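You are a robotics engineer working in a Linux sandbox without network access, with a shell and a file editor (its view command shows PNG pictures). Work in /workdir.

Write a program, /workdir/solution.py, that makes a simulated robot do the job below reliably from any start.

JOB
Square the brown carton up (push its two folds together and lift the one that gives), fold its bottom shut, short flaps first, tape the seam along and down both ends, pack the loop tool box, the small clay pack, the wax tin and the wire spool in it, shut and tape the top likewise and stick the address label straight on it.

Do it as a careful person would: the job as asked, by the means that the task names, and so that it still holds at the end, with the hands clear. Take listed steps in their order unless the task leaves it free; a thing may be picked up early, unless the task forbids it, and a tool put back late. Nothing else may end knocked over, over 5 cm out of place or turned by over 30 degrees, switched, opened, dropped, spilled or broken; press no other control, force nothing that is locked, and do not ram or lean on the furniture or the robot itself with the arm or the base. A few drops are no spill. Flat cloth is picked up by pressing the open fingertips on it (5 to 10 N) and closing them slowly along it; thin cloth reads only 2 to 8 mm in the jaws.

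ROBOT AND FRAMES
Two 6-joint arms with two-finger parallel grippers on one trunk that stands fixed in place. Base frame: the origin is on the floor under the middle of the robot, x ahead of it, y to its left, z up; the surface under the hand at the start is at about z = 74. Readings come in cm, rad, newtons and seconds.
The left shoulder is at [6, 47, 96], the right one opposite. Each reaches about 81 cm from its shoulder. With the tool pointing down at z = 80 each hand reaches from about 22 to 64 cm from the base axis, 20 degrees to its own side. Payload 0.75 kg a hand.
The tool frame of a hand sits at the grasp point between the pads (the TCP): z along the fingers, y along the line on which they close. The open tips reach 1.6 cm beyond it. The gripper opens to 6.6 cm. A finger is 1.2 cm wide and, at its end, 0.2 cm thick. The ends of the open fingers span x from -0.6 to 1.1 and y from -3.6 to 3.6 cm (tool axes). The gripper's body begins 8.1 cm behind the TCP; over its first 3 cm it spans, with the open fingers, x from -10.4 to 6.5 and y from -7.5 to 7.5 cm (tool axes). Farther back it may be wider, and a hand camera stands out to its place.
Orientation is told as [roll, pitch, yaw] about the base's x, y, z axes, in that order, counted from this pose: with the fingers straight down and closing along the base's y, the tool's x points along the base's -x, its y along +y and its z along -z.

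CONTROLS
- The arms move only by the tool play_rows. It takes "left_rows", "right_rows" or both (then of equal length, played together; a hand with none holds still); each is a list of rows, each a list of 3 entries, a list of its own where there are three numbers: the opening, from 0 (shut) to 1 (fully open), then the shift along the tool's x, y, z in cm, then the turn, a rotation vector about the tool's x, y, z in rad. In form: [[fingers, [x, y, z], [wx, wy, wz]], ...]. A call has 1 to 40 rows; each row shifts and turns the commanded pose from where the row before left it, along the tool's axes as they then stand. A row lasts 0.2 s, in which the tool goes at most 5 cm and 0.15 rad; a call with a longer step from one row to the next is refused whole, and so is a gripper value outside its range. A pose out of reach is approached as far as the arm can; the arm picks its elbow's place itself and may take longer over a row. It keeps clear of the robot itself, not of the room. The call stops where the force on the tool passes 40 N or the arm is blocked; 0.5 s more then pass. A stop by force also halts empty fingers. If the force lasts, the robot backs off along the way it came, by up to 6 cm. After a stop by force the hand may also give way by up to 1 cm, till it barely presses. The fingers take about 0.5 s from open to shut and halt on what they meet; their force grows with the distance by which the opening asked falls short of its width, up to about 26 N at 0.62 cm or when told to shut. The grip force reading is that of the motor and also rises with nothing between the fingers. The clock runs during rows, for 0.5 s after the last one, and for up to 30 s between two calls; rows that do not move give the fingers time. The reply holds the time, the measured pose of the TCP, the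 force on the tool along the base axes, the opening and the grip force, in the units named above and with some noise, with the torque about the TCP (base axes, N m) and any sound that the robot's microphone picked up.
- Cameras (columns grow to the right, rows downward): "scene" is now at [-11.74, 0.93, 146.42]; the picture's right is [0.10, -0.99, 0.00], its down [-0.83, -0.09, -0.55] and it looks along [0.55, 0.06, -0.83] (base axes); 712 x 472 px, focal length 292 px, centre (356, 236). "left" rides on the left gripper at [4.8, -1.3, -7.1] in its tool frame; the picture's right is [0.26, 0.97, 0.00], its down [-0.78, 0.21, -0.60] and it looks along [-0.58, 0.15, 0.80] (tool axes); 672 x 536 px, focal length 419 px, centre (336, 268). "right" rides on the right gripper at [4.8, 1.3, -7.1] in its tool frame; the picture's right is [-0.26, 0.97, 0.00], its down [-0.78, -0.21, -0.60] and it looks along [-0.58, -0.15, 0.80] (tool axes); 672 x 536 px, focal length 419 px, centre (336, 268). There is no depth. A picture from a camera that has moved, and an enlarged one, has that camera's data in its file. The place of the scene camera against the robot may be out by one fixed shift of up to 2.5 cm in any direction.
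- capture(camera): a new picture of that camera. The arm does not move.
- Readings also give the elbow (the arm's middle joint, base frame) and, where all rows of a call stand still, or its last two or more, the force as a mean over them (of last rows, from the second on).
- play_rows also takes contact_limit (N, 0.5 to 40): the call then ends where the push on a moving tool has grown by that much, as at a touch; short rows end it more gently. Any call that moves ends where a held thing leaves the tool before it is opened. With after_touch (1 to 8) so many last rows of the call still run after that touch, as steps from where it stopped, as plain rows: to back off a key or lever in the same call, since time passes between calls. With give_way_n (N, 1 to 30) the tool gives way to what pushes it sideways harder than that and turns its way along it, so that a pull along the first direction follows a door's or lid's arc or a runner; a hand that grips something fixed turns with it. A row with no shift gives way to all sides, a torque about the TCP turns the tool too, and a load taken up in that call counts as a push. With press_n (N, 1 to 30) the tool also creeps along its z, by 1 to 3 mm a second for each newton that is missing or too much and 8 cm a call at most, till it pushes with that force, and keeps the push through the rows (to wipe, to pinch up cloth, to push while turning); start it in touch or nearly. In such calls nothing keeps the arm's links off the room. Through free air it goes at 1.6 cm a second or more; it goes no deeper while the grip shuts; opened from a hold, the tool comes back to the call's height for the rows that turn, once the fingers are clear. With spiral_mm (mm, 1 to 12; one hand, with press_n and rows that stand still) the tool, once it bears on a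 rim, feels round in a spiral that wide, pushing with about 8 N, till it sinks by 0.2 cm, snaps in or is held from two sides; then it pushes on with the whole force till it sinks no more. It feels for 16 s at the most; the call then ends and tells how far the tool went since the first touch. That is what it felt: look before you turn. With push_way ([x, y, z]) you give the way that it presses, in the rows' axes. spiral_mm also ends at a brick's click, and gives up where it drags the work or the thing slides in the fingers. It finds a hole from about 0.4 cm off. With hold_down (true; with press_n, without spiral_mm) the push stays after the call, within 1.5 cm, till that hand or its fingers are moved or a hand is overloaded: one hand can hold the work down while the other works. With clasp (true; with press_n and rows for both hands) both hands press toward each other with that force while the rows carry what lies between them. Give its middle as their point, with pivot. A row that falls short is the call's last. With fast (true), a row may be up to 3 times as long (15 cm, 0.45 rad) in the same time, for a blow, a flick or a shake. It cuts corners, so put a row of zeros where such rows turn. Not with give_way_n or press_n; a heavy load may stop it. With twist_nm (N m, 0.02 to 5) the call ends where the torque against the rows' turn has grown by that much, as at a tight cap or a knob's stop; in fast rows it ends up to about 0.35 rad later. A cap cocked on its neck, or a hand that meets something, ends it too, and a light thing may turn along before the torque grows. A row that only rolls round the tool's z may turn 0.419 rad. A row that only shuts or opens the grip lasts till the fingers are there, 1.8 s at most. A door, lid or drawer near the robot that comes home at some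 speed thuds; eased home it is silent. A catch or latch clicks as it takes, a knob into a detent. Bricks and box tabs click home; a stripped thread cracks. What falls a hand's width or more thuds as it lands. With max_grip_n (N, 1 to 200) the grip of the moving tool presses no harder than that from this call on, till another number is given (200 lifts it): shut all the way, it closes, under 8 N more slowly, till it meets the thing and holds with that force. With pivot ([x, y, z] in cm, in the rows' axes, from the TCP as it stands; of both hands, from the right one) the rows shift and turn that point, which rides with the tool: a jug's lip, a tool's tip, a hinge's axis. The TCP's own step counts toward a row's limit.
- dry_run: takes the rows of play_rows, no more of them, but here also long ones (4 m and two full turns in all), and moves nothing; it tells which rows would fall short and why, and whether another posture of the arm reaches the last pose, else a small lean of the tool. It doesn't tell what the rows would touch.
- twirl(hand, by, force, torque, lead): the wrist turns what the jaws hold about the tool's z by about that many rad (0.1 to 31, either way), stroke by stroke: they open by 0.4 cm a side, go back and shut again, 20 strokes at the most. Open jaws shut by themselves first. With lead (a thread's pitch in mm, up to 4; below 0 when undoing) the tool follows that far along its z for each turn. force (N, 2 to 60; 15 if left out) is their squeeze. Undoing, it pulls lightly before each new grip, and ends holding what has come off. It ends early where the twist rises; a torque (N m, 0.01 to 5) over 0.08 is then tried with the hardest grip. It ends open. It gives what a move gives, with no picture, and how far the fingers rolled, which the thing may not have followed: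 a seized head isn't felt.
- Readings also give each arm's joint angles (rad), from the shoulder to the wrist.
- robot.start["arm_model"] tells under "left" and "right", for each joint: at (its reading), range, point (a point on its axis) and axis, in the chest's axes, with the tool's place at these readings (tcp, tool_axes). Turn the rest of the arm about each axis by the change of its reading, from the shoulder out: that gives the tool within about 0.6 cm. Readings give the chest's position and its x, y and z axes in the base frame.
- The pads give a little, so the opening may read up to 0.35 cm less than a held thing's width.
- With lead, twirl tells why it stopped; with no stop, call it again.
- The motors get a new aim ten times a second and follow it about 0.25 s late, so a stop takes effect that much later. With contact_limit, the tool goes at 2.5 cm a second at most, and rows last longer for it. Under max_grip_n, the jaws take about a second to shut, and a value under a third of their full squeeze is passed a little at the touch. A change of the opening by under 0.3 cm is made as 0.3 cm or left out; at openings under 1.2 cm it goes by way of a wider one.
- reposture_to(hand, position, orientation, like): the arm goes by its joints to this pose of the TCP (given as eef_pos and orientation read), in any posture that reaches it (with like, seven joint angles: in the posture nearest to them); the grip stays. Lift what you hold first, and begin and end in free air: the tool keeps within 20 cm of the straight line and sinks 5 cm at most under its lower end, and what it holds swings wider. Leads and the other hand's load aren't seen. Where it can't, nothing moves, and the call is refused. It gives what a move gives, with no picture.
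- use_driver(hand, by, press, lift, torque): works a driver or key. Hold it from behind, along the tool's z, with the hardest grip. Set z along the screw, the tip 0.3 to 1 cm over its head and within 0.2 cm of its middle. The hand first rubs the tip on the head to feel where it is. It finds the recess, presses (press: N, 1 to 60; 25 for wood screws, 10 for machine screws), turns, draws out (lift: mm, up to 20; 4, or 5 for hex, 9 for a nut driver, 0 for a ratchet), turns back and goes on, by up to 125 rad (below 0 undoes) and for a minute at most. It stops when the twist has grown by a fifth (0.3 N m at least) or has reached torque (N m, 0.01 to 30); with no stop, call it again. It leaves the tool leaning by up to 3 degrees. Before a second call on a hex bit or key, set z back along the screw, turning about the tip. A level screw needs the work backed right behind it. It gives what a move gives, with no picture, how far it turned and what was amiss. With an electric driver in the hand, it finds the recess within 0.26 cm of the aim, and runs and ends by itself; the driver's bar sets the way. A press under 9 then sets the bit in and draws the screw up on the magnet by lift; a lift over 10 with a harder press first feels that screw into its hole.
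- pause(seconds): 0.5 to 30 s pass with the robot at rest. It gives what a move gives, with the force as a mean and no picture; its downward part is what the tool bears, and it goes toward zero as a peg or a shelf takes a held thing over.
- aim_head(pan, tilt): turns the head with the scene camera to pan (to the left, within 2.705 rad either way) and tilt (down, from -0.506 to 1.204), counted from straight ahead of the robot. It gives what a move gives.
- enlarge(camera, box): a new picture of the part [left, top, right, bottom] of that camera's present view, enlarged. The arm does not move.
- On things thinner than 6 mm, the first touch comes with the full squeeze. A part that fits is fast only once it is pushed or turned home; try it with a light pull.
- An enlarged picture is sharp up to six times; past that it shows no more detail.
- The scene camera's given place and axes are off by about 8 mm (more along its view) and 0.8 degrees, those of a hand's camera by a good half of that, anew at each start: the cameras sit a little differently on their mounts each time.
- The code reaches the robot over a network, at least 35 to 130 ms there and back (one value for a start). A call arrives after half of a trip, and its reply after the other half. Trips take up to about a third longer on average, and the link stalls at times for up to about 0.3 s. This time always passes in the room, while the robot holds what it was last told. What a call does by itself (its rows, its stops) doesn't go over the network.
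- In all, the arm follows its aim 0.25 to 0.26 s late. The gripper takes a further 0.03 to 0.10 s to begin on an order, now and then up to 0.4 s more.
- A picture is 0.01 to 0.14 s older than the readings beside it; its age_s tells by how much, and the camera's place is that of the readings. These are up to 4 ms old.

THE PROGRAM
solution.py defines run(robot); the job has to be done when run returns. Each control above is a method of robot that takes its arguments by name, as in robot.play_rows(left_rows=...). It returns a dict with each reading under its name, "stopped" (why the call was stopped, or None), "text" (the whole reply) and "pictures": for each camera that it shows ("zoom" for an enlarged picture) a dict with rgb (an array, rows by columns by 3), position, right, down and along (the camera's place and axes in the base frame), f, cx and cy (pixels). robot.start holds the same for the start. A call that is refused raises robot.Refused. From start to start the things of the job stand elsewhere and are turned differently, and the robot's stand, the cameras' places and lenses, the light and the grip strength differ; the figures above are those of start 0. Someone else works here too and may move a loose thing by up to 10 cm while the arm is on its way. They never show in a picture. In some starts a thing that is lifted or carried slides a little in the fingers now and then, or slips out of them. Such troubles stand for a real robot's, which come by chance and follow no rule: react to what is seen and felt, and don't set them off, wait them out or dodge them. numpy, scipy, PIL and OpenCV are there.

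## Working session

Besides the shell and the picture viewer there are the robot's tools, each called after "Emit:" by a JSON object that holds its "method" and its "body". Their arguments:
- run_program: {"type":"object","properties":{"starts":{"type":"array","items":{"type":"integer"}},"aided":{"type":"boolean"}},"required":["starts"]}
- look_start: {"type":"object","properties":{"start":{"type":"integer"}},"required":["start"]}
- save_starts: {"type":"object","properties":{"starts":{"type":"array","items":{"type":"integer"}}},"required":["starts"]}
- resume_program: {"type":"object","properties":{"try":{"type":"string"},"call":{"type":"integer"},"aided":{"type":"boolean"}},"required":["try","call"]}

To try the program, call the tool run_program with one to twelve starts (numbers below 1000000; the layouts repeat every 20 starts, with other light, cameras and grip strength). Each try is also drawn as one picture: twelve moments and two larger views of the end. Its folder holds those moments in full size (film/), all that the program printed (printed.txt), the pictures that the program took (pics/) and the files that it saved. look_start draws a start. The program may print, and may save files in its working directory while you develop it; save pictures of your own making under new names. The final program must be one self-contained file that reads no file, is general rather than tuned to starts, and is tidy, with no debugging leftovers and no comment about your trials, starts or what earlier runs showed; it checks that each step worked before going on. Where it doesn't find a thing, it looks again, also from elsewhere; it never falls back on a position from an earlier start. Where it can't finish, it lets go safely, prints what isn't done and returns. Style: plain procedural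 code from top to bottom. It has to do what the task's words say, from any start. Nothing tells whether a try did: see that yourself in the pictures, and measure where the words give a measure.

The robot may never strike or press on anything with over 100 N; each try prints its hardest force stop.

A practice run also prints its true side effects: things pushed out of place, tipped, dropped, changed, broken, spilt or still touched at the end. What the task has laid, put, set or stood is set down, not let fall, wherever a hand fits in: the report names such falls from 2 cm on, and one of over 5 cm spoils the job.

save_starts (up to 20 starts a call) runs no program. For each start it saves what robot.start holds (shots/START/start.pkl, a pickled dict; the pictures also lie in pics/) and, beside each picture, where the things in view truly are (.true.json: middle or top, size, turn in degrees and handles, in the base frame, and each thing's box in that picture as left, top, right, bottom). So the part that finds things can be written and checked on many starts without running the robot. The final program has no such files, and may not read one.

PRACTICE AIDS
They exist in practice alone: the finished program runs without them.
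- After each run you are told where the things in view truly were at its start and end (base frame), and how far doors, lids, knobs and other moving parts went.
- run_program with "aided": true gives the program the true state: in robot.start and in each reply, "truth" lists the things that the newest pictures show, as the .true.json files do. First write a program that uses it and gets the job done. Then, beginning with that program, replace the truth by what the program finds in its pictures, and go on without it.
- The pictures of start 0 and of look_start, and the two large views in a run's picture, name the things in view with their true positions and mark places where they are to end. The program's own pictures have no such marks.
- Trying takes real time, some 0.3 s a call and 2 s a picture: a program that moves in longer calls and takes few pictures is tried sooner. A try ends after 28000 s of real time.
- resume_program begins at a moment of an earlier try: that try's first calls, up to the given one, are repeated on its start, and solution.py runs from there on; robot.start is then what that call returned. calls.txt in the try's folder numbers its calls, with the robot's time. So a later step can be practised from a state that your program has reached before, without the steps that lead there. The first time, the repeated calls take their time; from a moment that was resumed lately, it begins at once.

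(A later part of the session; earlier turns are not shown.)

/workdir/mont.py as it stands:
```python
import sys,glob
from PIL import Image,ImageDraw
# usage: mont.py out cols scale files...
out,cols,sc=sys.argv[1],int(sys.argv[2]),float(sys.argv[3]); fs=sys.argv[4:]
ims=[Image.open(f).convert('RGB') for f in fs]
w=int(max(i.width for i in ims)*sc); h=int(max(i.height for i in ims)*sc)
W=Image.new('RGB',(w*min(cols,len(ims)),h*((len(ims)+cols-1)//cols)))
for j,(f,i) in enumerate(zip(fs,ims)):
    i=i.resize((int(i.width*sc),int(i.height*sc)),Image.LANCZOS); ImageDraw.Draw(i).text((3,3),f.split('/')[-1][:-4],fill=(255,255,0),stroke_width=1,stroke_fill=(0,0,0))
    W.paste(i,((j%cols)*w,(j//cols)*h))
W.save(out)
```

```bash
cd /workdir; sed -n 42,222p dev/front.py; sed -n 1,75p dev/back.py
```

```text
# ---------------------------------------------------------------- picking the items
# The style of a grasp is the tool's lean along the item, its tilt across it and how far from the middle it grips.

USUAL = (16, 0, 0)


def in_hand(place, lean, tilt, slide):
    """The tool's pose on an item that lies at a place."""
    R = rz(place[2]) @ rx(tilt) @ leaning(vec(1, 0, 0), lean, vec(1, 0, 0))
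    return at(placed(vec(slide - lean / 50, 0, 0.9 + abs(tilt) / 30), place), R)


def item_place(name):
    return vec(*S['things'][name][:3])


def item_opening(name, play=2.2):
    return min(1, (ITEMS[name][0][1] + play) / 6.6)


def over_item(p, R):
    """The pose from which the hand's camera sees the item that the given pose would grip."""
    return p + 11.5 * UP + 6 * unit(R[:, 0] * vec(1, 1, 0)), R


def grasp_merit(name, place, style):
    """Above zero where the left hand can reach an item at a place and fits in there."""
    p, R = in_hand(place, *style)
    reach = ease('left', [(p, R), (p + 9 * UP, R), over_item(p, R)])
    if reach < 0:
        return reach - 5
    points = hull(p, R, item_opening(name))
    room = min(clearance(points, others(name)), points[:len(BODY_POINTS), 2].min() - TABLE)
    return min(room, 12 * reach, 1.8) + 0.1 * reach


def best_grasp(name, place, styles):
    """The merit, the place with the yaw that the hand takes, and the style of the best grasp."""
    turned = [place + vec(0, 0, angle) for angle in range(0, 360, 20 if ITEMS[name][0][2] else 180)]
    choices = [(grasp_merit(name, place, style), place, style) for place in turned for style in styles]
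    return max(choices, key=lambda choice: choice[0] - np.abs(np.subtract(choice[2], USUAL)) @ vec(0.004, 0.025, 0.06))


def all_styles(name):
    spare = (ITEMS[name][0][0] - ITEMS[name][0][1]) / 2.1
    return [(lean, tilt, slide) for lean in (-25, -12, 0, 16, 30, 42, 52) for tilt in (-14, 0, 14)
            for slide in {-spare, -spare / 2, 0, spare / 2, spare}]


def sight_item(robot, name, styles):
    """Brings the left hand over an item, following it if it has been moved; gives its place and the style of the grasp."""
    for _ in range(4):
        merit, known, style = best_grasp(name, item_place(name), styles)
        DEBUG(robot, 'grasp', name, known, merit, style)
        if merit < 0:
            break
        p, R = over_item(*in_hand(known, *style))
        S['left']['grip'] = item_opening(name)
        swing(robot, 'left', p + 7 * UP, R)
        move(robot, 'left', p)
        if not find_item(take(robot, 'left'), name, known, 12):
            look_for_item(robot, name)
        elif np.linalg.norm((item_place(name) - known)[:2]) < 1.5:
            place = item_place(name)
            place[2] = known[2] + (0 if ITEMS[name][0][2] else (place[2] - known[2] + 90) % 180 - 90)
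            return place, style
    raise Mishap(f'the {name} lies where it cannot be gripped')


def pick(robot, name, styles):
    place, style = S['grasp'] = sight_item(robot, name, styles)
    p, R = in_hand(place, *style)
    move(robot, 'left', p + 10 * UP, R)
    move(robot, 'left', p + 4.5 * UP)
    settle(robot, 'left')
    shot = take(robot, 'left')
    there = covered(shot, item_colour(shot, name), [solid(S['things'][name], ITEMS[name][2])])[1]
    DEBUG(robot, 'item', name + ' there', there, shot)
    if there < 0.05:
        raise Mishap(f'the {name} has been moved')
    move(robot, 'left', p, step=0.7)
    settle(robot, 'left', within=0.25, times=1)
    hold('left', name, 2)
    grip(robot, 'left', 0, 7, max_grip_n=12)
    DEBUG(None, 'width', 'left')
    if width('left') > ITEMS[name][0][1] + 0.7:
        hold('left', None)
        raise Mishap(f'the {name} is not held squarely')
    shift(robot, 'left', 5 * UP, step=1)


def release(robot, name):
    hold('left', None)
    grip(robot, 'left', item_opening(name, 1.3), 4, max_grip_n=200)


def set_down(robot, name, place, style, lift):
    """Carries the held item to a place, at least so high, and lets it go there."""
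    p, R = in_hand(place, *style)
    shift(robot, 'left', max(0, p[2] + lift - S['left']['aim'][0][2]) * UP)
    swing(robot, 'left', p + lift * UP, R)
    move(robot, 'left', p + 1.5 * UP)
    settle(robot, 'left')
    move(robot, 'left', p - 0.15 * UP, step=0.4)
    S['things'][name] = (*place, *ITEMS[name][0])
    release(robot, name)
    shift(robot, 'left', 18 * UP)


# ---------------------------------------------------------------- making room

def packing_station():
    return S['station'] + vec(0, 3, -6.5)


def packing_merit(name, place):
    """The merit of the usual grasp when the carton stands ready to be packed."""
    present, S['things']['carton'] = S['things']['carton'], (*packing_station(), 23, 23, 0, 17.5)
    merit = best_grasp(name, place, [USUAL])[0]
    S['things']['carton'] = present
    return merit


def out_of_the_way(thing):
    """How far a thing keeps from the room that the work on the carton needs."""
    return np.maximum(beside(S['room'], thing), S['room'][:, 2] - TABLE - thing[6]).min()


def free_place(name, start, style):
    """A place near by, out of the way of the work, where a held item can be set down and taken again."""
    size, choices = ITEMS[name][0], []
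    footprint = solid((0, 0, 0, *size)) - TABLE * UP if size[2] else lattice(*np.outer((*size[:2], 0), (-0.5, 0.5)), spacing=1.5)
    tub = S['things'].get('left tub', (46, 37))
    for place in lattice((S['edge'] + 4, 58), (12, tub[1] + 2), (0, 0), spacing=2):
        for place in place + np.outer(range(0, 180, 180 if size[2] else 20), UP):
            points = placed(footprint, place)
            room = min(clearance(points, others(name)), points[:, 0].min() - S['edge'] + 1, out_of_the_way((*place, *size)) + 0.8)
            if room > 1.8 and (place[0] < tub[0] or place[1] < tub[1] - 9):
                choices.append((min(room, 4) - 0.04 * np.linalg.norm((place - start)[:2]), place))
    for _, place in sorted(choices, key=first, reverse=True):
        merit, place, _ = best_grasp(name, place, [style])
        if min(merit, packing_merit(name, place)) > 0.9:
            return place
    return start


def drag_item(robot, name):
    """Draws an item a little way toward the left hand's easy reach, clear of the other things."""
    def merit(way):
        room = min(clearance(solid((*place + share * way, *ITEMS[name][0])), others(name)) for share in (0.5, 1))
        return min(room, 3) - 0.3 * np.linalg.norm((place + way)[:2] - (40, 24))

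    place = item_place(name)
    drag(robot, 'left', name, max((8 * rz(angle)[:, 0] for angle in range(0, 360, 15)), key=merit))


def shift_item(robot, name):
    if best_grasp(name, item_place(name), all_styles(name))[0] < 0:
        return drag_item(robot, name)
    pick(robot, name, all_styles(name))
    start, style = S['grasp']
    goal = free_place(name, start, style)
    DEBUG(robot, 'goal', name, goal)
    room = min(clearance(np.vstack([solid((*place, *ITEMS[name][0])), hull(*in_hand(place, *style), 1)]) + 5 * UP, others(name))
               for place in np.linspace(start, goal, 12))
    set_down(robot, name, goal, style, 5 if room > 0.8 else 13)


def make_room(robot):
    """Sets aside an item that is in the way, or that the hand could not take later; done when there is none."""
    park(robot, *HANDS)
    shot = close_up(robot, vec(45, 28, TABLE), 32)
    for name in ITEMS:
        if not find_item(shot, name, item_place(name), 12):
            look_for_item(robot, name)
    misplaced = [name for name in ITEMS if out_of_the_way(S['things'][name]) < 0.5 or packing_merit(name, item_place(name)) < 0.4]
    if misplaced:
        shift_item(robot, max(misplaced, key=lambda name: best_grasp(name, item_place(name), all_styles(name))[0]))
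    return not misplaced


from front import *


# ---------------------------------------------------------------- packing
# For each item: how far beside the seam it goes, on what height it stands, the tool's tilt toward the middle and its colour in there.

PACKING = {'loop tool box': (3.2, 0, 14, 'green'), 'clay pack': (-3.2, 0, -14, 'pale'),
           'wire spool': (3, 2.6, 10, 'blue'), 'wax tin': (-3.2, 3.3, -10, 'red')}


def spread_flaps(robot):
    """Bends the long flaps so far outward that the hand fits between them."""
    look_at_carton(robot, *ALL_FLAPS)
    bend_long_flaps(robot, packing_station(), 4, -55)
    for hand in HANDS:
        let_go(robot, hand)
    look_at_carton(robot, *ALL_FLAPS)
    return S['carton'][[NEAR, FAR]].max() < -12


def put_in(robot, name, box):
    """Sets a held item down in the middle of the carton, where the short flaps will not sweep."""
    (c, u, w), (aside, level, tilt, _), (offset, facing) = box, PACKING[name], in_hand(vec(0, 0, 0), *USUAL)

    def holding(along, height, share):
        R = turn(-np.radians(tilt * share) * u) @ axes(UP, x=u)
        floor = TABLE + 0.9 + level + share * ITEMS[name][0][1] / 2 * abs(cos_sin(tilt)[1])
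        return vec(*c[:2], floor + height * (17.5 - level)) + along * u + aside * share * w + R @ (offset - TABLE * UP), R @ facing

    shift(robot, 'left', 10 * UP)
    path = [holding(*key) for key in through([(20, 1, 0), (10, 1, 0), (3, 1, 0), (0.5, 0.6, 0.3), (0, 0.35, 0.9), (0, 0.12, 1)], 4)]
    swing(robot, 'left', *holding(22, 1, 0))
    play(robot, {'left': path})
    settle(robot, 'left')
    DEBUG(robot, 'over', 'left', quiet=True)
    move(robot, 'left', *holding(0, 0, 1), step=0.5)
    DEBUG(robot, 'down', 'left')
    release(robot, name)
    withdraw(robot, 'left', 3, 0)
    play(robot, {'left': path[-6:3:-1]})


def over_carton(along):
    c, u, _ = box_at(S['carton'])
    return at(c + along * u + 10.5 * UP, leaning(u, 14, u))


def is_packed(robot, name):
    """Looks into the carton from the left hand for a fair patch of an item's colour."""
    move(robot, 'left', *over_carton(7.5))
    shot = take(robot, 'left')
    inside = solid((*S['carton'][:3], WIDTH - 1, LENGTH - 3, 0, 4), 4)
    share = covered(shot, np.float32(colours(shot)[PACKING[name][3]] > 0.5), [inside])[1]
    DEBUG(robot, 'packed', name, shot, share)
    if share > 0.025:
        del S['things'][name]
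    return share > 0.025


def pack(robot, name):
    box = look_at_carton(robot, *ALL_FLAPS)
    if not find_item(close_up(robot, vec(*item_place(name)[:2], TABLE + 2), 19), name, item_place(name), 13):
        swing(robot, 'left', *over_carton(22))
        if is_packed(robot, name):
            return True
        park(robot, 'left')
    if best_grasp(name, item_place(name), [USUAL])[0] < 0:
        shift_item(robot, name)
        return False
    pick(robot, name, [USUAL])
    put_in(robot, name, box)
    return is_packed(robot, name)


# ---------------------------------------------------------------- the label
```

```bash
cd /workdir; for r in 117 118; do grep -a -B5 -A1 "MISHAP" runs/133_start$r/log.txt | sed 's/  */ /g; s/ q \[.*//; s/array//g; s/ er \[[^]]*\]//' | grep -v "carton \[\|^--" | cut -c1-150; done; grep -ah "^packed" runs/133_*/log.txt runs/132_*/log.txt runs/124_*/log.txt | awk '{n=$2; for(i=3;i<6;i++) if($i+0==$i){a[n]=a[n]" "$i; break}} END{for(n in a) print n, a[n]}'; python3 mont.py v/a.png 4 0.6 $(ls runs/133_start106/o/*packed* | sed -n 2,3p) $(ls runs/133_start{104,105,116,118}/o/*packed* | awk -F/ '{c[$2]++; if(c[$2]==2) print}') runs/133_start106/o/0523*
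```

```text
[459] grasp loop tool box [ 44.9 27.1 -61.1] 1.8 [16 0 0]
[463] loop tool box 0.83 0.81 [ 44.4 27.2 -61.1] None
[470] loop tool box there 0.61 [ 44.4 27.2 -61.1] None
width 3.71
 [475] STOP stopped in row 5 (left hand): the held thing left the tool; the commanded pose is now the measured one
[475] MISHAP the loop tool box is not in the left hand
[475] at l tip [44.3 27.6 89.3] e [ 0. 0.2 -0.6] F [-1. 0. -0.] w 1.9
[494] grasp loop tool box [ 45.1 27.2 -63. ] 1.8 [16 0 0]
[498] loop tool box 0.77 0.75 [ 44.6 27.3 -63. ] None
[505] loop tool box there 0.59 [ 44.6 27.3 -63. ] None
width 3.71
 [508] STOP stopped in row 5 (left hand): the held thing left the tool; the commanded pose is now the measured one
[508] MISHAP the loop tool box is not in the left hand
[508] at l tip [44.5 27.8 79.8] e [-0. 0.3 -0.1] F [-2. 1. -0.] w 1.7
[715] gun 0.76 [0. 0.] [ 52.5 -46. 9. ] next 0.48
[727] gun 0.91 [0. 0.] [ 52.8 -46.2 7.9] next 0.0
 [735] STOP stopped in row 7 (right hand): the held thing left the tool; the commanded pose is now the measured one
[735] MISHAP the tape gun is not in the right hand
[735] at l tip [31.9 -4.7 84.4] e [-0.2 -0.2 0. ] F [-2. 2. 5.] w 4.45
[84] grasp wax tin [ 33.8 16.2 220. ] 1.9 [16. 0. -0.]
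[88] wax tin 0.77 0.56 [ 33.8 16.5 -80. ] None
[92] wax tin there 0.50 [ 33.8 16.5 -80. ] None
width 4.92
 [95] STOP stopped in row 5 (left hand): the held thing left the tool; the commanded pose is now the measured one
[96] MISHAP the wax tin is not in the left hand
[96] at l tip [34.2 16.6 80.5] e [ 0.2 -0.1 0.6] F [-0. -0. -3.] w 1.65
[126] wax tin 0.65 0.30 [ 32.4 16. -80. ] None
[133] wax tin there 0.50 [ 32.4 16. -80. ] None
width 2.54
[136] goal wax tin [32. 23.8 20. ]
 [138] STOP stopped in row 4 (left hand): the held thing left the tool; the commanded pose is now the measured one
[138] MISHAP the wax tin is not in the left hand
[138] at l tip [31.6 23.8 79.8] e [-0.1 0.1 -0.1] F [-0. -0. 0.] w 0.0
[191] grasp clay pack [ 33.9 27.5 161.5] 1.2 [-12. 0. -2.1]
[195] clay pack 0.87 0.75 [ 34. 27.8 -20.4] None
[200] clay pack there 0.73 [ 34. 27.8 -20.4] None
width 4.49
 [203] STOP stopped in row 5 (left hand): the held thing left the tool; the commanded pose is now the measured one
[203] MISHAP the clay pack is not in the left hand
[203] at l tip [35.7 27.1 79.9] e [-0. 0. -0.] F [ 2. -1. 0.] w 1.58
clay  0.199 0.149 0.002 0.002 0.025 0.024 0.028 0.146 0.138 0.161 0.166 0.152 0.148 0.128 0.161 0.147 0.149 0.174 0.165 0.178 0.152 0.178 0.157 0.186 0.167 0.172 0.143 0.18 0.176 0.149 0.163 0.188 0.165
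loop  0.196 0.201 0.164 0.19 0.165 0.203 0.179 0.195 0.183 0.153 0.203 0.185 0.192 0.183 0.168 0.196 0.187 0.197 0.172 0.178 0.173 0.177 0.184 0.213 0.191 0.172 0.203 0.191 0.199
wax  0.071 0.073 0.084 0.067 0.082 0.082 0.072 0.078 0.074 0.08 0.07 0.074 0.075 0.073 0.074 0.078 0.069 0.077 0.069 0.073 0.061 0.08 0.082 0.075 0.074 0.07 0.081 0.088 0.071
wire  0.098 0.089 0.094 0.084 0.083 0.098 0.089 0.092 0.088 0.082 0.089 0.091 0.089 0.096 0.088 0.095 0.088 0.088 0.087 0.068 0.086 0.088 0.092 0.104 0.097 0.084 0.09 0.096 0.1
```

View /workdir/v/a.png

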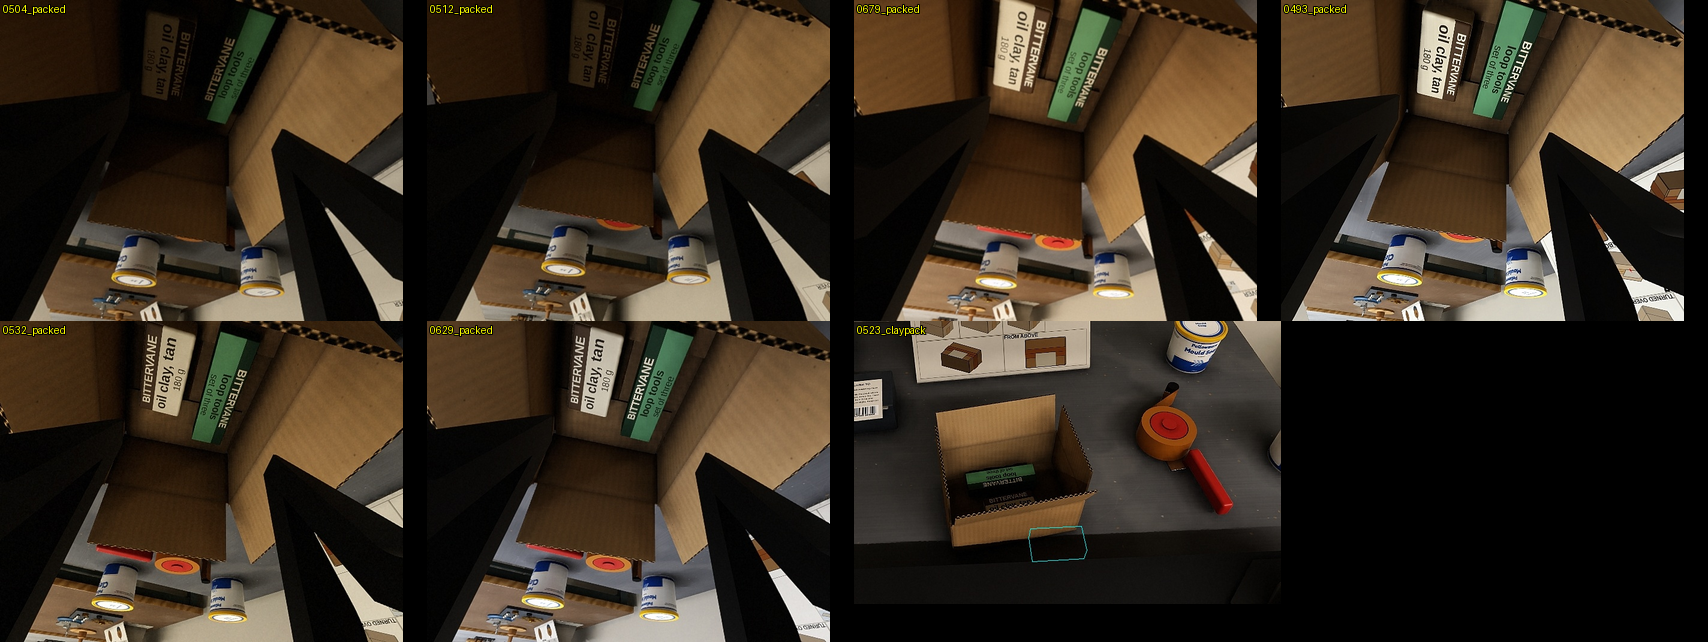

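```bash
cd /workdir; ls; wc -l dev/*.py; cat solution.py; ls runs | tail -30
```

```text
build.py
dev
dev_old1
dev_old2
dev_r108
dev_r112
dev_r124
dev_r124b
dev_r130
dev_r132
ed.py
lg.sh
mont.py
pics
resume.txt
runs
see.sh
shots
sol_v1.py
solution.py
start0
tl.sh
v
   261 dev/back.py
     9 dev/base0.py
    35 dev/dbg.py
   102 dev/exp_close.py
    49 dev/exp_gun1.py
    33 dev/exp_sq1.py
    56 dev/exp_stand.py
    87 dev/exp_tape.py
    68 dev/exp_tape1.py
    51 dev/exp_tape2.py
    77 dev/exp_twist.py
    47 dev/fake.py
    63 dev/fitflat.py
    43 dev/fitjoint.py
    22 dev/fitk.py
   390 dev/front.py
    75 dev/hooks.py
   693 dev/job.py
    41 dev/kin.py
    34 dev/layouts.py
    34 dev/lib0.py
    70 dev/mock.py
   332 dev/motion.py
   161 dev/motion_old.py
   190 dev/see2.py
    20 dev/t1.py
    28 dev/t2.py
    16 dev/t3.py
    17 dev/tfit.py
    19 dev/tgun.py
    21 dev/tools.py
    12 dev/tthings.py
   598 dev/vision.py
  3754 total
import sys; sys.path.insert(0,'/workdir/dev')
from hooks import *
def run(robot): drive(robot)
131_start101
131_start102
131_start103
131_start104
131_start105
131_start106
131_start107
131_start108
131_start109
131_start110
131_start111
132_start104
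132_start105
132_start106
132_start107
132_start108
132_start109
132_start110
133_start104
133_start105
133_start106
133_start110
133_start112
133_start113
133_start114
133_start115
133_start116
133_start117
133_start118
133_start119
```

```bash
cd /workdir; cat dev/back.py
```

```text
from front import *


# ---------------------------------------------------------------- packing
# For each item: how far beside the seam it goes, on what height it stands, the tool's tilt toward the middle and its colour in there.

PACKING = {'loop tool box': (3.2, 0, 14, 'green'), 'clay pack': (-3.2, 0, -14, 'pale'),
           'wire spool': (3, 2.6, 10, 'blue'), 'wax tin': (-3.2, 3.3, -10, 'red')}


def spread_flaps(robot):
    """Bends the long flaps so far outward that the hand fits between them."""
    look_at_carton(robot, *ALL_FLAPS)
    bend_long_flaps(robot, packing_station(), 4, -55)
    for hand in HANDS:
        let_go(robot, hand)
    look_at_carton(robot, *ALL_FLAPS)
    return S['carton'][[NEAR, FAR]].max() < -12


def put_in(robot, name, box):
    """Sets a held item down in the middle of the carton, where the short flaps will not sweep."""
    (c, u, w), (aside, level, tilt, _), (offset, facing) = box, PACKING[name], in_hand(vec(0, 0, 0), *USUAL)

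    def holding(along, height, share):
        R = turn(-np.radians(tilt * share) * u) @ axes(UP, x=u)
        floor = TABLE + 0.9 + level + share * ITEMS[name][0][1] / 2 * abs(cos_sin(tilt)[1])
        return vec(*c[:2], floor + height * (17.5 - level)) + along * u + aside * share * w + R @ (offset - TABLE * UP), R @ facing

    shift(robot, 'left', 10 * UP)
    path = [holding(*key) for key in through([(20, 1, 0), (10, 1, 0), (3, 1, 0), (0.5, 0.6, 0.3), (0, 0.35, 0.9), (0, 0.12, 1)], 4)]
    swing(robot, 'left', *holding(22, 1, 0))
    play(robot, {'left': path})
    settle(robot, 'left')
    DEBUG(robot, 'over', 'left', quiet=True)
    move(robot, 'left', *holding(0, 0, 1), step=0.5)
    DEBUG(robot, 'down', 'left')
    release(robot, name)
    withdraw(robot, 'left', 3, 0)
    play(robot, {'left': path[-6:3:-1]})


def over_carton(along):
    c, u, _ = box_at(S['carton'])
    return at(c + along * u + 10.5 * UP, leaning(u, 14, u))


def is_packed(robot, name):
    """Looks into the carton from the left hand for a fair patch of an item's colour."""
    move(robot, 'left', *over_carton(7.5))
    shot = take(robot, 'left')
    inside = solid((*S['carton'][:3], WIDTH - 1, LENGTH - 3, 0, 4), 4)
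    share = covered(shot, np.float32(colours(shot)[PACKING[name][3]] > 0.5), [inside])[1]
    DEBUG(robot, 'packed', name, shot, share)
    if share > 0.025:
        del S['things'][name]
    return share > 0.025


def pack(robot, name):
    box = look_at_carton(robot, *ALL_FLAPS)
    if not find_item(close_up(robot, vec(*item_place(name)[:2], TABLE + 2), 19), name, item_place(name), 13):
        swing(robot, 'left', *over_carton(22))
        if is_packed(robot, name):
            return True
        park(robot, 'left')
    if best_grasp(name, item_place(name), [USUAL])[0] < 0:
        shift_item(robot, name)
        return False
    pick(robot, name, [USUAL])
    put_in(robot, name, box)
    return is_packed(robot, name)


# ---------------------------------------------------------------- the label

def on_label(point, yaw, pitch, skew):
    """The pose with the jaws flat on a point of the label, which runs on toward yaw and down by pitch."""
    return at(point, rz(yaw) @ ry(pitch) @ rz(skew) @ axes([1, 0, 0], y=-UP))


def at_label(skew, back=0, up=0, ahead=0):
    """The pose for pinching the label's free end, with the hand skewed in its plane; or so far off it."""
    place = S['things']['label'][:3]
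    point = vec(1.2 + skew / 130 - LABEL[0] / 2 + ahead, 0, LABEL[3] + up) - back * rz(skew)[:, 0]
    return on_label(placed(point, place), place[2], 14, skew)


def label_skew():
    """The least skew at which the hand comes to the label clear of all else."""
    def merit(skew):
        path = [at_label(skew), at_label(skew, 3, 0.5), at_label(skew, 4, 4.5), at_label(skew, 0, 11, 2)]
        room = min(clearance(hull(*point, 0.35), others('label', 'feeder')) for point in path)
        return min(room, 30 * ease('left', path, -1), 3) + skew / 100

    DEBUG(None, 'note', 'skews', [merit(skew) for skew in range(0, -46, -15)])
    return max(range(0, -46, -15), key=merit)


def take_label(robot):
    """Pinches the label's free end and peels it off upward."""
    look_for_label(robot)
    S['skew'] = skew = label_skew()
    rebend(robot, 'left', *at_label(skew, 6, 17), -1)
    S['left']['grip'] = 1
    move(robot, 'left', *at_label(skew, 7, 11))
    known = S['things']['label'][:2]
    seen = spot_label(take(robot, 'left'), known, 12, LABEL[3], 0.15)
    if seen is None or np.linalg.norm(seen[:2] - known) > 2:
        raise Mishap('the label is not where it was')
    approach(robot, 'left', *at_label(skew, 3, 0.5), 0.35, 4 * UP)
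    move(robot, 'left', *at_label(skew), step=0.5)
    settle(robot, 'left')
    DEBUG(robot, 'at', 'left')
    hold('left', 'label')
    grip(robot, 'left', 0, 4)
    move(robot, 'left', *at_label(skew, 0, 6.6, 1.8), step=0.4)
    shift(robot, 'left', 5 * UP, step=0.7)
    DEBUG(robot, 'off', 'left')


def label_on_carton(robot, height=0):
    """The place at which the head sees the label on the carton, or so high over it; or None."""
    c = box_at(S['carton'])[0] + height * UP
    shot = close_up(robot, c, 16)
    DEBUG(robot, 'label', shot)
    return spot_label(shot, c, 7, c[2] + 0.2 - TABLE)


def wiping(middle, along, height, gap, push):
    u = box_at(S['carton'])[1]
    return *at(middle + along * u + height * UP, leaning(-u, 35, u)), max(AJAR, gap / 6.6), -push * UP


def lay_label(robot):
    """Lowers the label till its free end lies on the carton, pins that with the right hand, lets the other end go and dabs it down."""
    (c, u, w), skew = box_at(S['carton']), S['skew']
    middle = c - 3.1 * w - skew / 25 * u + 0.2 * UP

    def holding(along, height, pitch):
        return on_label(middle + along * u + height * UP, S['carton'][YAW] - 90, pitch * (1 - skew / 53), skew)

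    swing(robot, 'left', *holding(10, 10, 8))
    move(robot, 'left', *holding(3.4, 6, 8))
    settle(robot, 'left')
    if label_on_carton(robot, 4) is None:
        hold('left', None)
        raise Mishap('the label is not in the left hand')
    play(robot, {'left': [holding(*key) for key in through([(3.4, 6, 8), (3.4, 3.6, 8), (3.9, 2.2, 12), (4.2, 1.3, 16)], 6)]})
    approach(robot, 'right', *wiping(middle, -4.2, 1.5, 0, 0)[:3], 7 * UP - 2 * u)
    keys = [(-4.2, 1.5, 0, 0), (-4.2, 0.3, 0, 0), (-4.2, 0.3, 0, 7)]
    play(robot, {'right': [wiping(middle, *key) for key in through(keys)]})
    DEBUG(robot, 'pinned', *HANDS)
    hold('left', None)
    play(robot, {'left': [(*holding(*key), 0.2) for key in through([(4.2, 1.9, 16), (4.2, 1.9, 16), (7.5, 2.2, 16), (11, 6, 20)], 6)]})
    move(robot, 'left', *holding(16, 18, 10))
    park(robot, 'left')
    keys = keys[:0:-1]
    for along in (-1.5, 1.5):
        keys += [(along - 1.5, 2, 0, 0), (along, 1.2, 0, 0), (along, 0.3, 0, 4), (along, 0.3, 0, 0)]
    play(robot, {'right': [wiping(middle, *key) for key in through(keys + [(1.5, 7, 0, 0)])]})


def put_label_on(robot):
    bring_to_station(robot)
    if label_on_carton(robot) is None:
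        S['things']['carton'] = (*S['carton'][:3], WIDTH + 1, LENGTH + 1, 0, WALL + 0.5)
        take_label(robot)
        lay_label(robot)
        park(robot, *HANDS)
    return label_on_carton(robot) is not None


def rub_label_down(robot):
    """With the carton held, wipes along the label's middle and its edges; then checks that it lies straight."""
    box = look_at_carton(robot)
    place = label_on_carton(robot)
    if place is None:
        return False
    middle, keys = vec(*place[:2], box[0][2] + 0.2), [(5, 2.5, 0, 0)]
    hold_far_flap(robot, box)
    approach(robot, 'right', *wiping(middle, *keys[0])[:3], 7 * UP - 2 * box[1])
    for gap in (0, 4.6):
        keys += [(5, 2.5, gap, 0), (5, 0.3, gap, 0), *[(along, 0.3, gap, 7) for along in (5, 2, -1.5, -5)], (-5, 0.3, gap, 0), (-5, 2.5, gap, 0)]
    play(robot, {'right': [wiping(middle, *key) for key in through(keys)]})
    withdraw(robot, 'right', 6, 5)
    lift_left_hand(robot, box[2])
    look_at_carton(robot)
    place = label_on_carton(robot)
    return place is not None and abs((place[YAW] - S['carton'][YAW]) % 180 - 90) < 8


# ---------------------------------------------------------------- the job

def put_down(robot, hand):
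    held = S[hand]['holds']
    if held == 'tape gun':
        lift_gun(robot, box_at(S['carton']))
        return_gun(robot)
    elif held == "gun's handle":
        lay_gun(robot)
    elif held == 'label':
        shift(robot, hand, 8 * UP)
        lay_label(robot)
    elif held in ITEMS:
        set_down(robot, held, *S['grasp'], 20)


def get_clear(robot, hand):
    hold(hand, None)
    grip(robot, hand, max(0.6, min(1, (width(hand) + 1) / 6.6)), 3, max_grip_n=200)
    if pose(hand)[0][2] < 104:
        withdraw(robot, hand, 5, 1)
        shift(robot, hand, max(0, 102 - S[hand]['aim'][0][2]) * UP)
    park(robot, hand)


def recover(robot):
    """Puts down what the hands hold and takes them clear, the right one first."""
    for hand, action in product(HANDS[::-1], (put_down, get_clear)):
        for _ in range(3):
            for each in HANDS:
                anchor(robot, each)
                rest(each)
            with suppress(Mishap, robot.Refused):
                action(robot, hand)
                break


def persist(robot, what, step, tries):
    """Repeats a step till its check passes."""
    for S['attempt'] in range(tries):
        try:
            if step(robot):
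                return True
        except (Mishap, robot.Refused) as trouble:
            print(f'While trying to {what}: {trouble}')
            DEBUG(robot, 'mishap', trouble)
            recover(robot)
    return False


def shutting(end):
    return [(f"fold the {end}'s short flaps", fold_short_flaps, 3), (f"fold the {end}'s long flaps", fold_long_flaps, 3),
            (f'tape the {end}', tape_seam, 7)]


TIDY = ('leave the tape gun lying in its place', tidy_gun, 7)
STEPS = [('calibrate on the flat carton', get_bearings, 6), ('find the things', survey, 2), ('make room', make_room, 12),
         ('square the carton up', square_up, 9), ('stand it up', stand_up, 3), *shutting('bottom'), TIDY, ('turn it over', turn_over, 6),
         ('spread its long flaps', spread_flaps, 3), *[(f'pack the {name}', partial(pack, name=name), 6) for name in PACKING],
         *shutting('top'), ('put the label on', put_label_on, 4), ('rub it down, straight', rub_label_down, 2), TIDY]


def run(robot):
    begin(robot)
    for k, step in enumerate(STEPS):
        if not persist(robot, *step):
            print('Not done:', '; '.join(what for what, _, _ in STEPS[k:]))
            return
    print('The carton is packed, taped and labelled.')
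```

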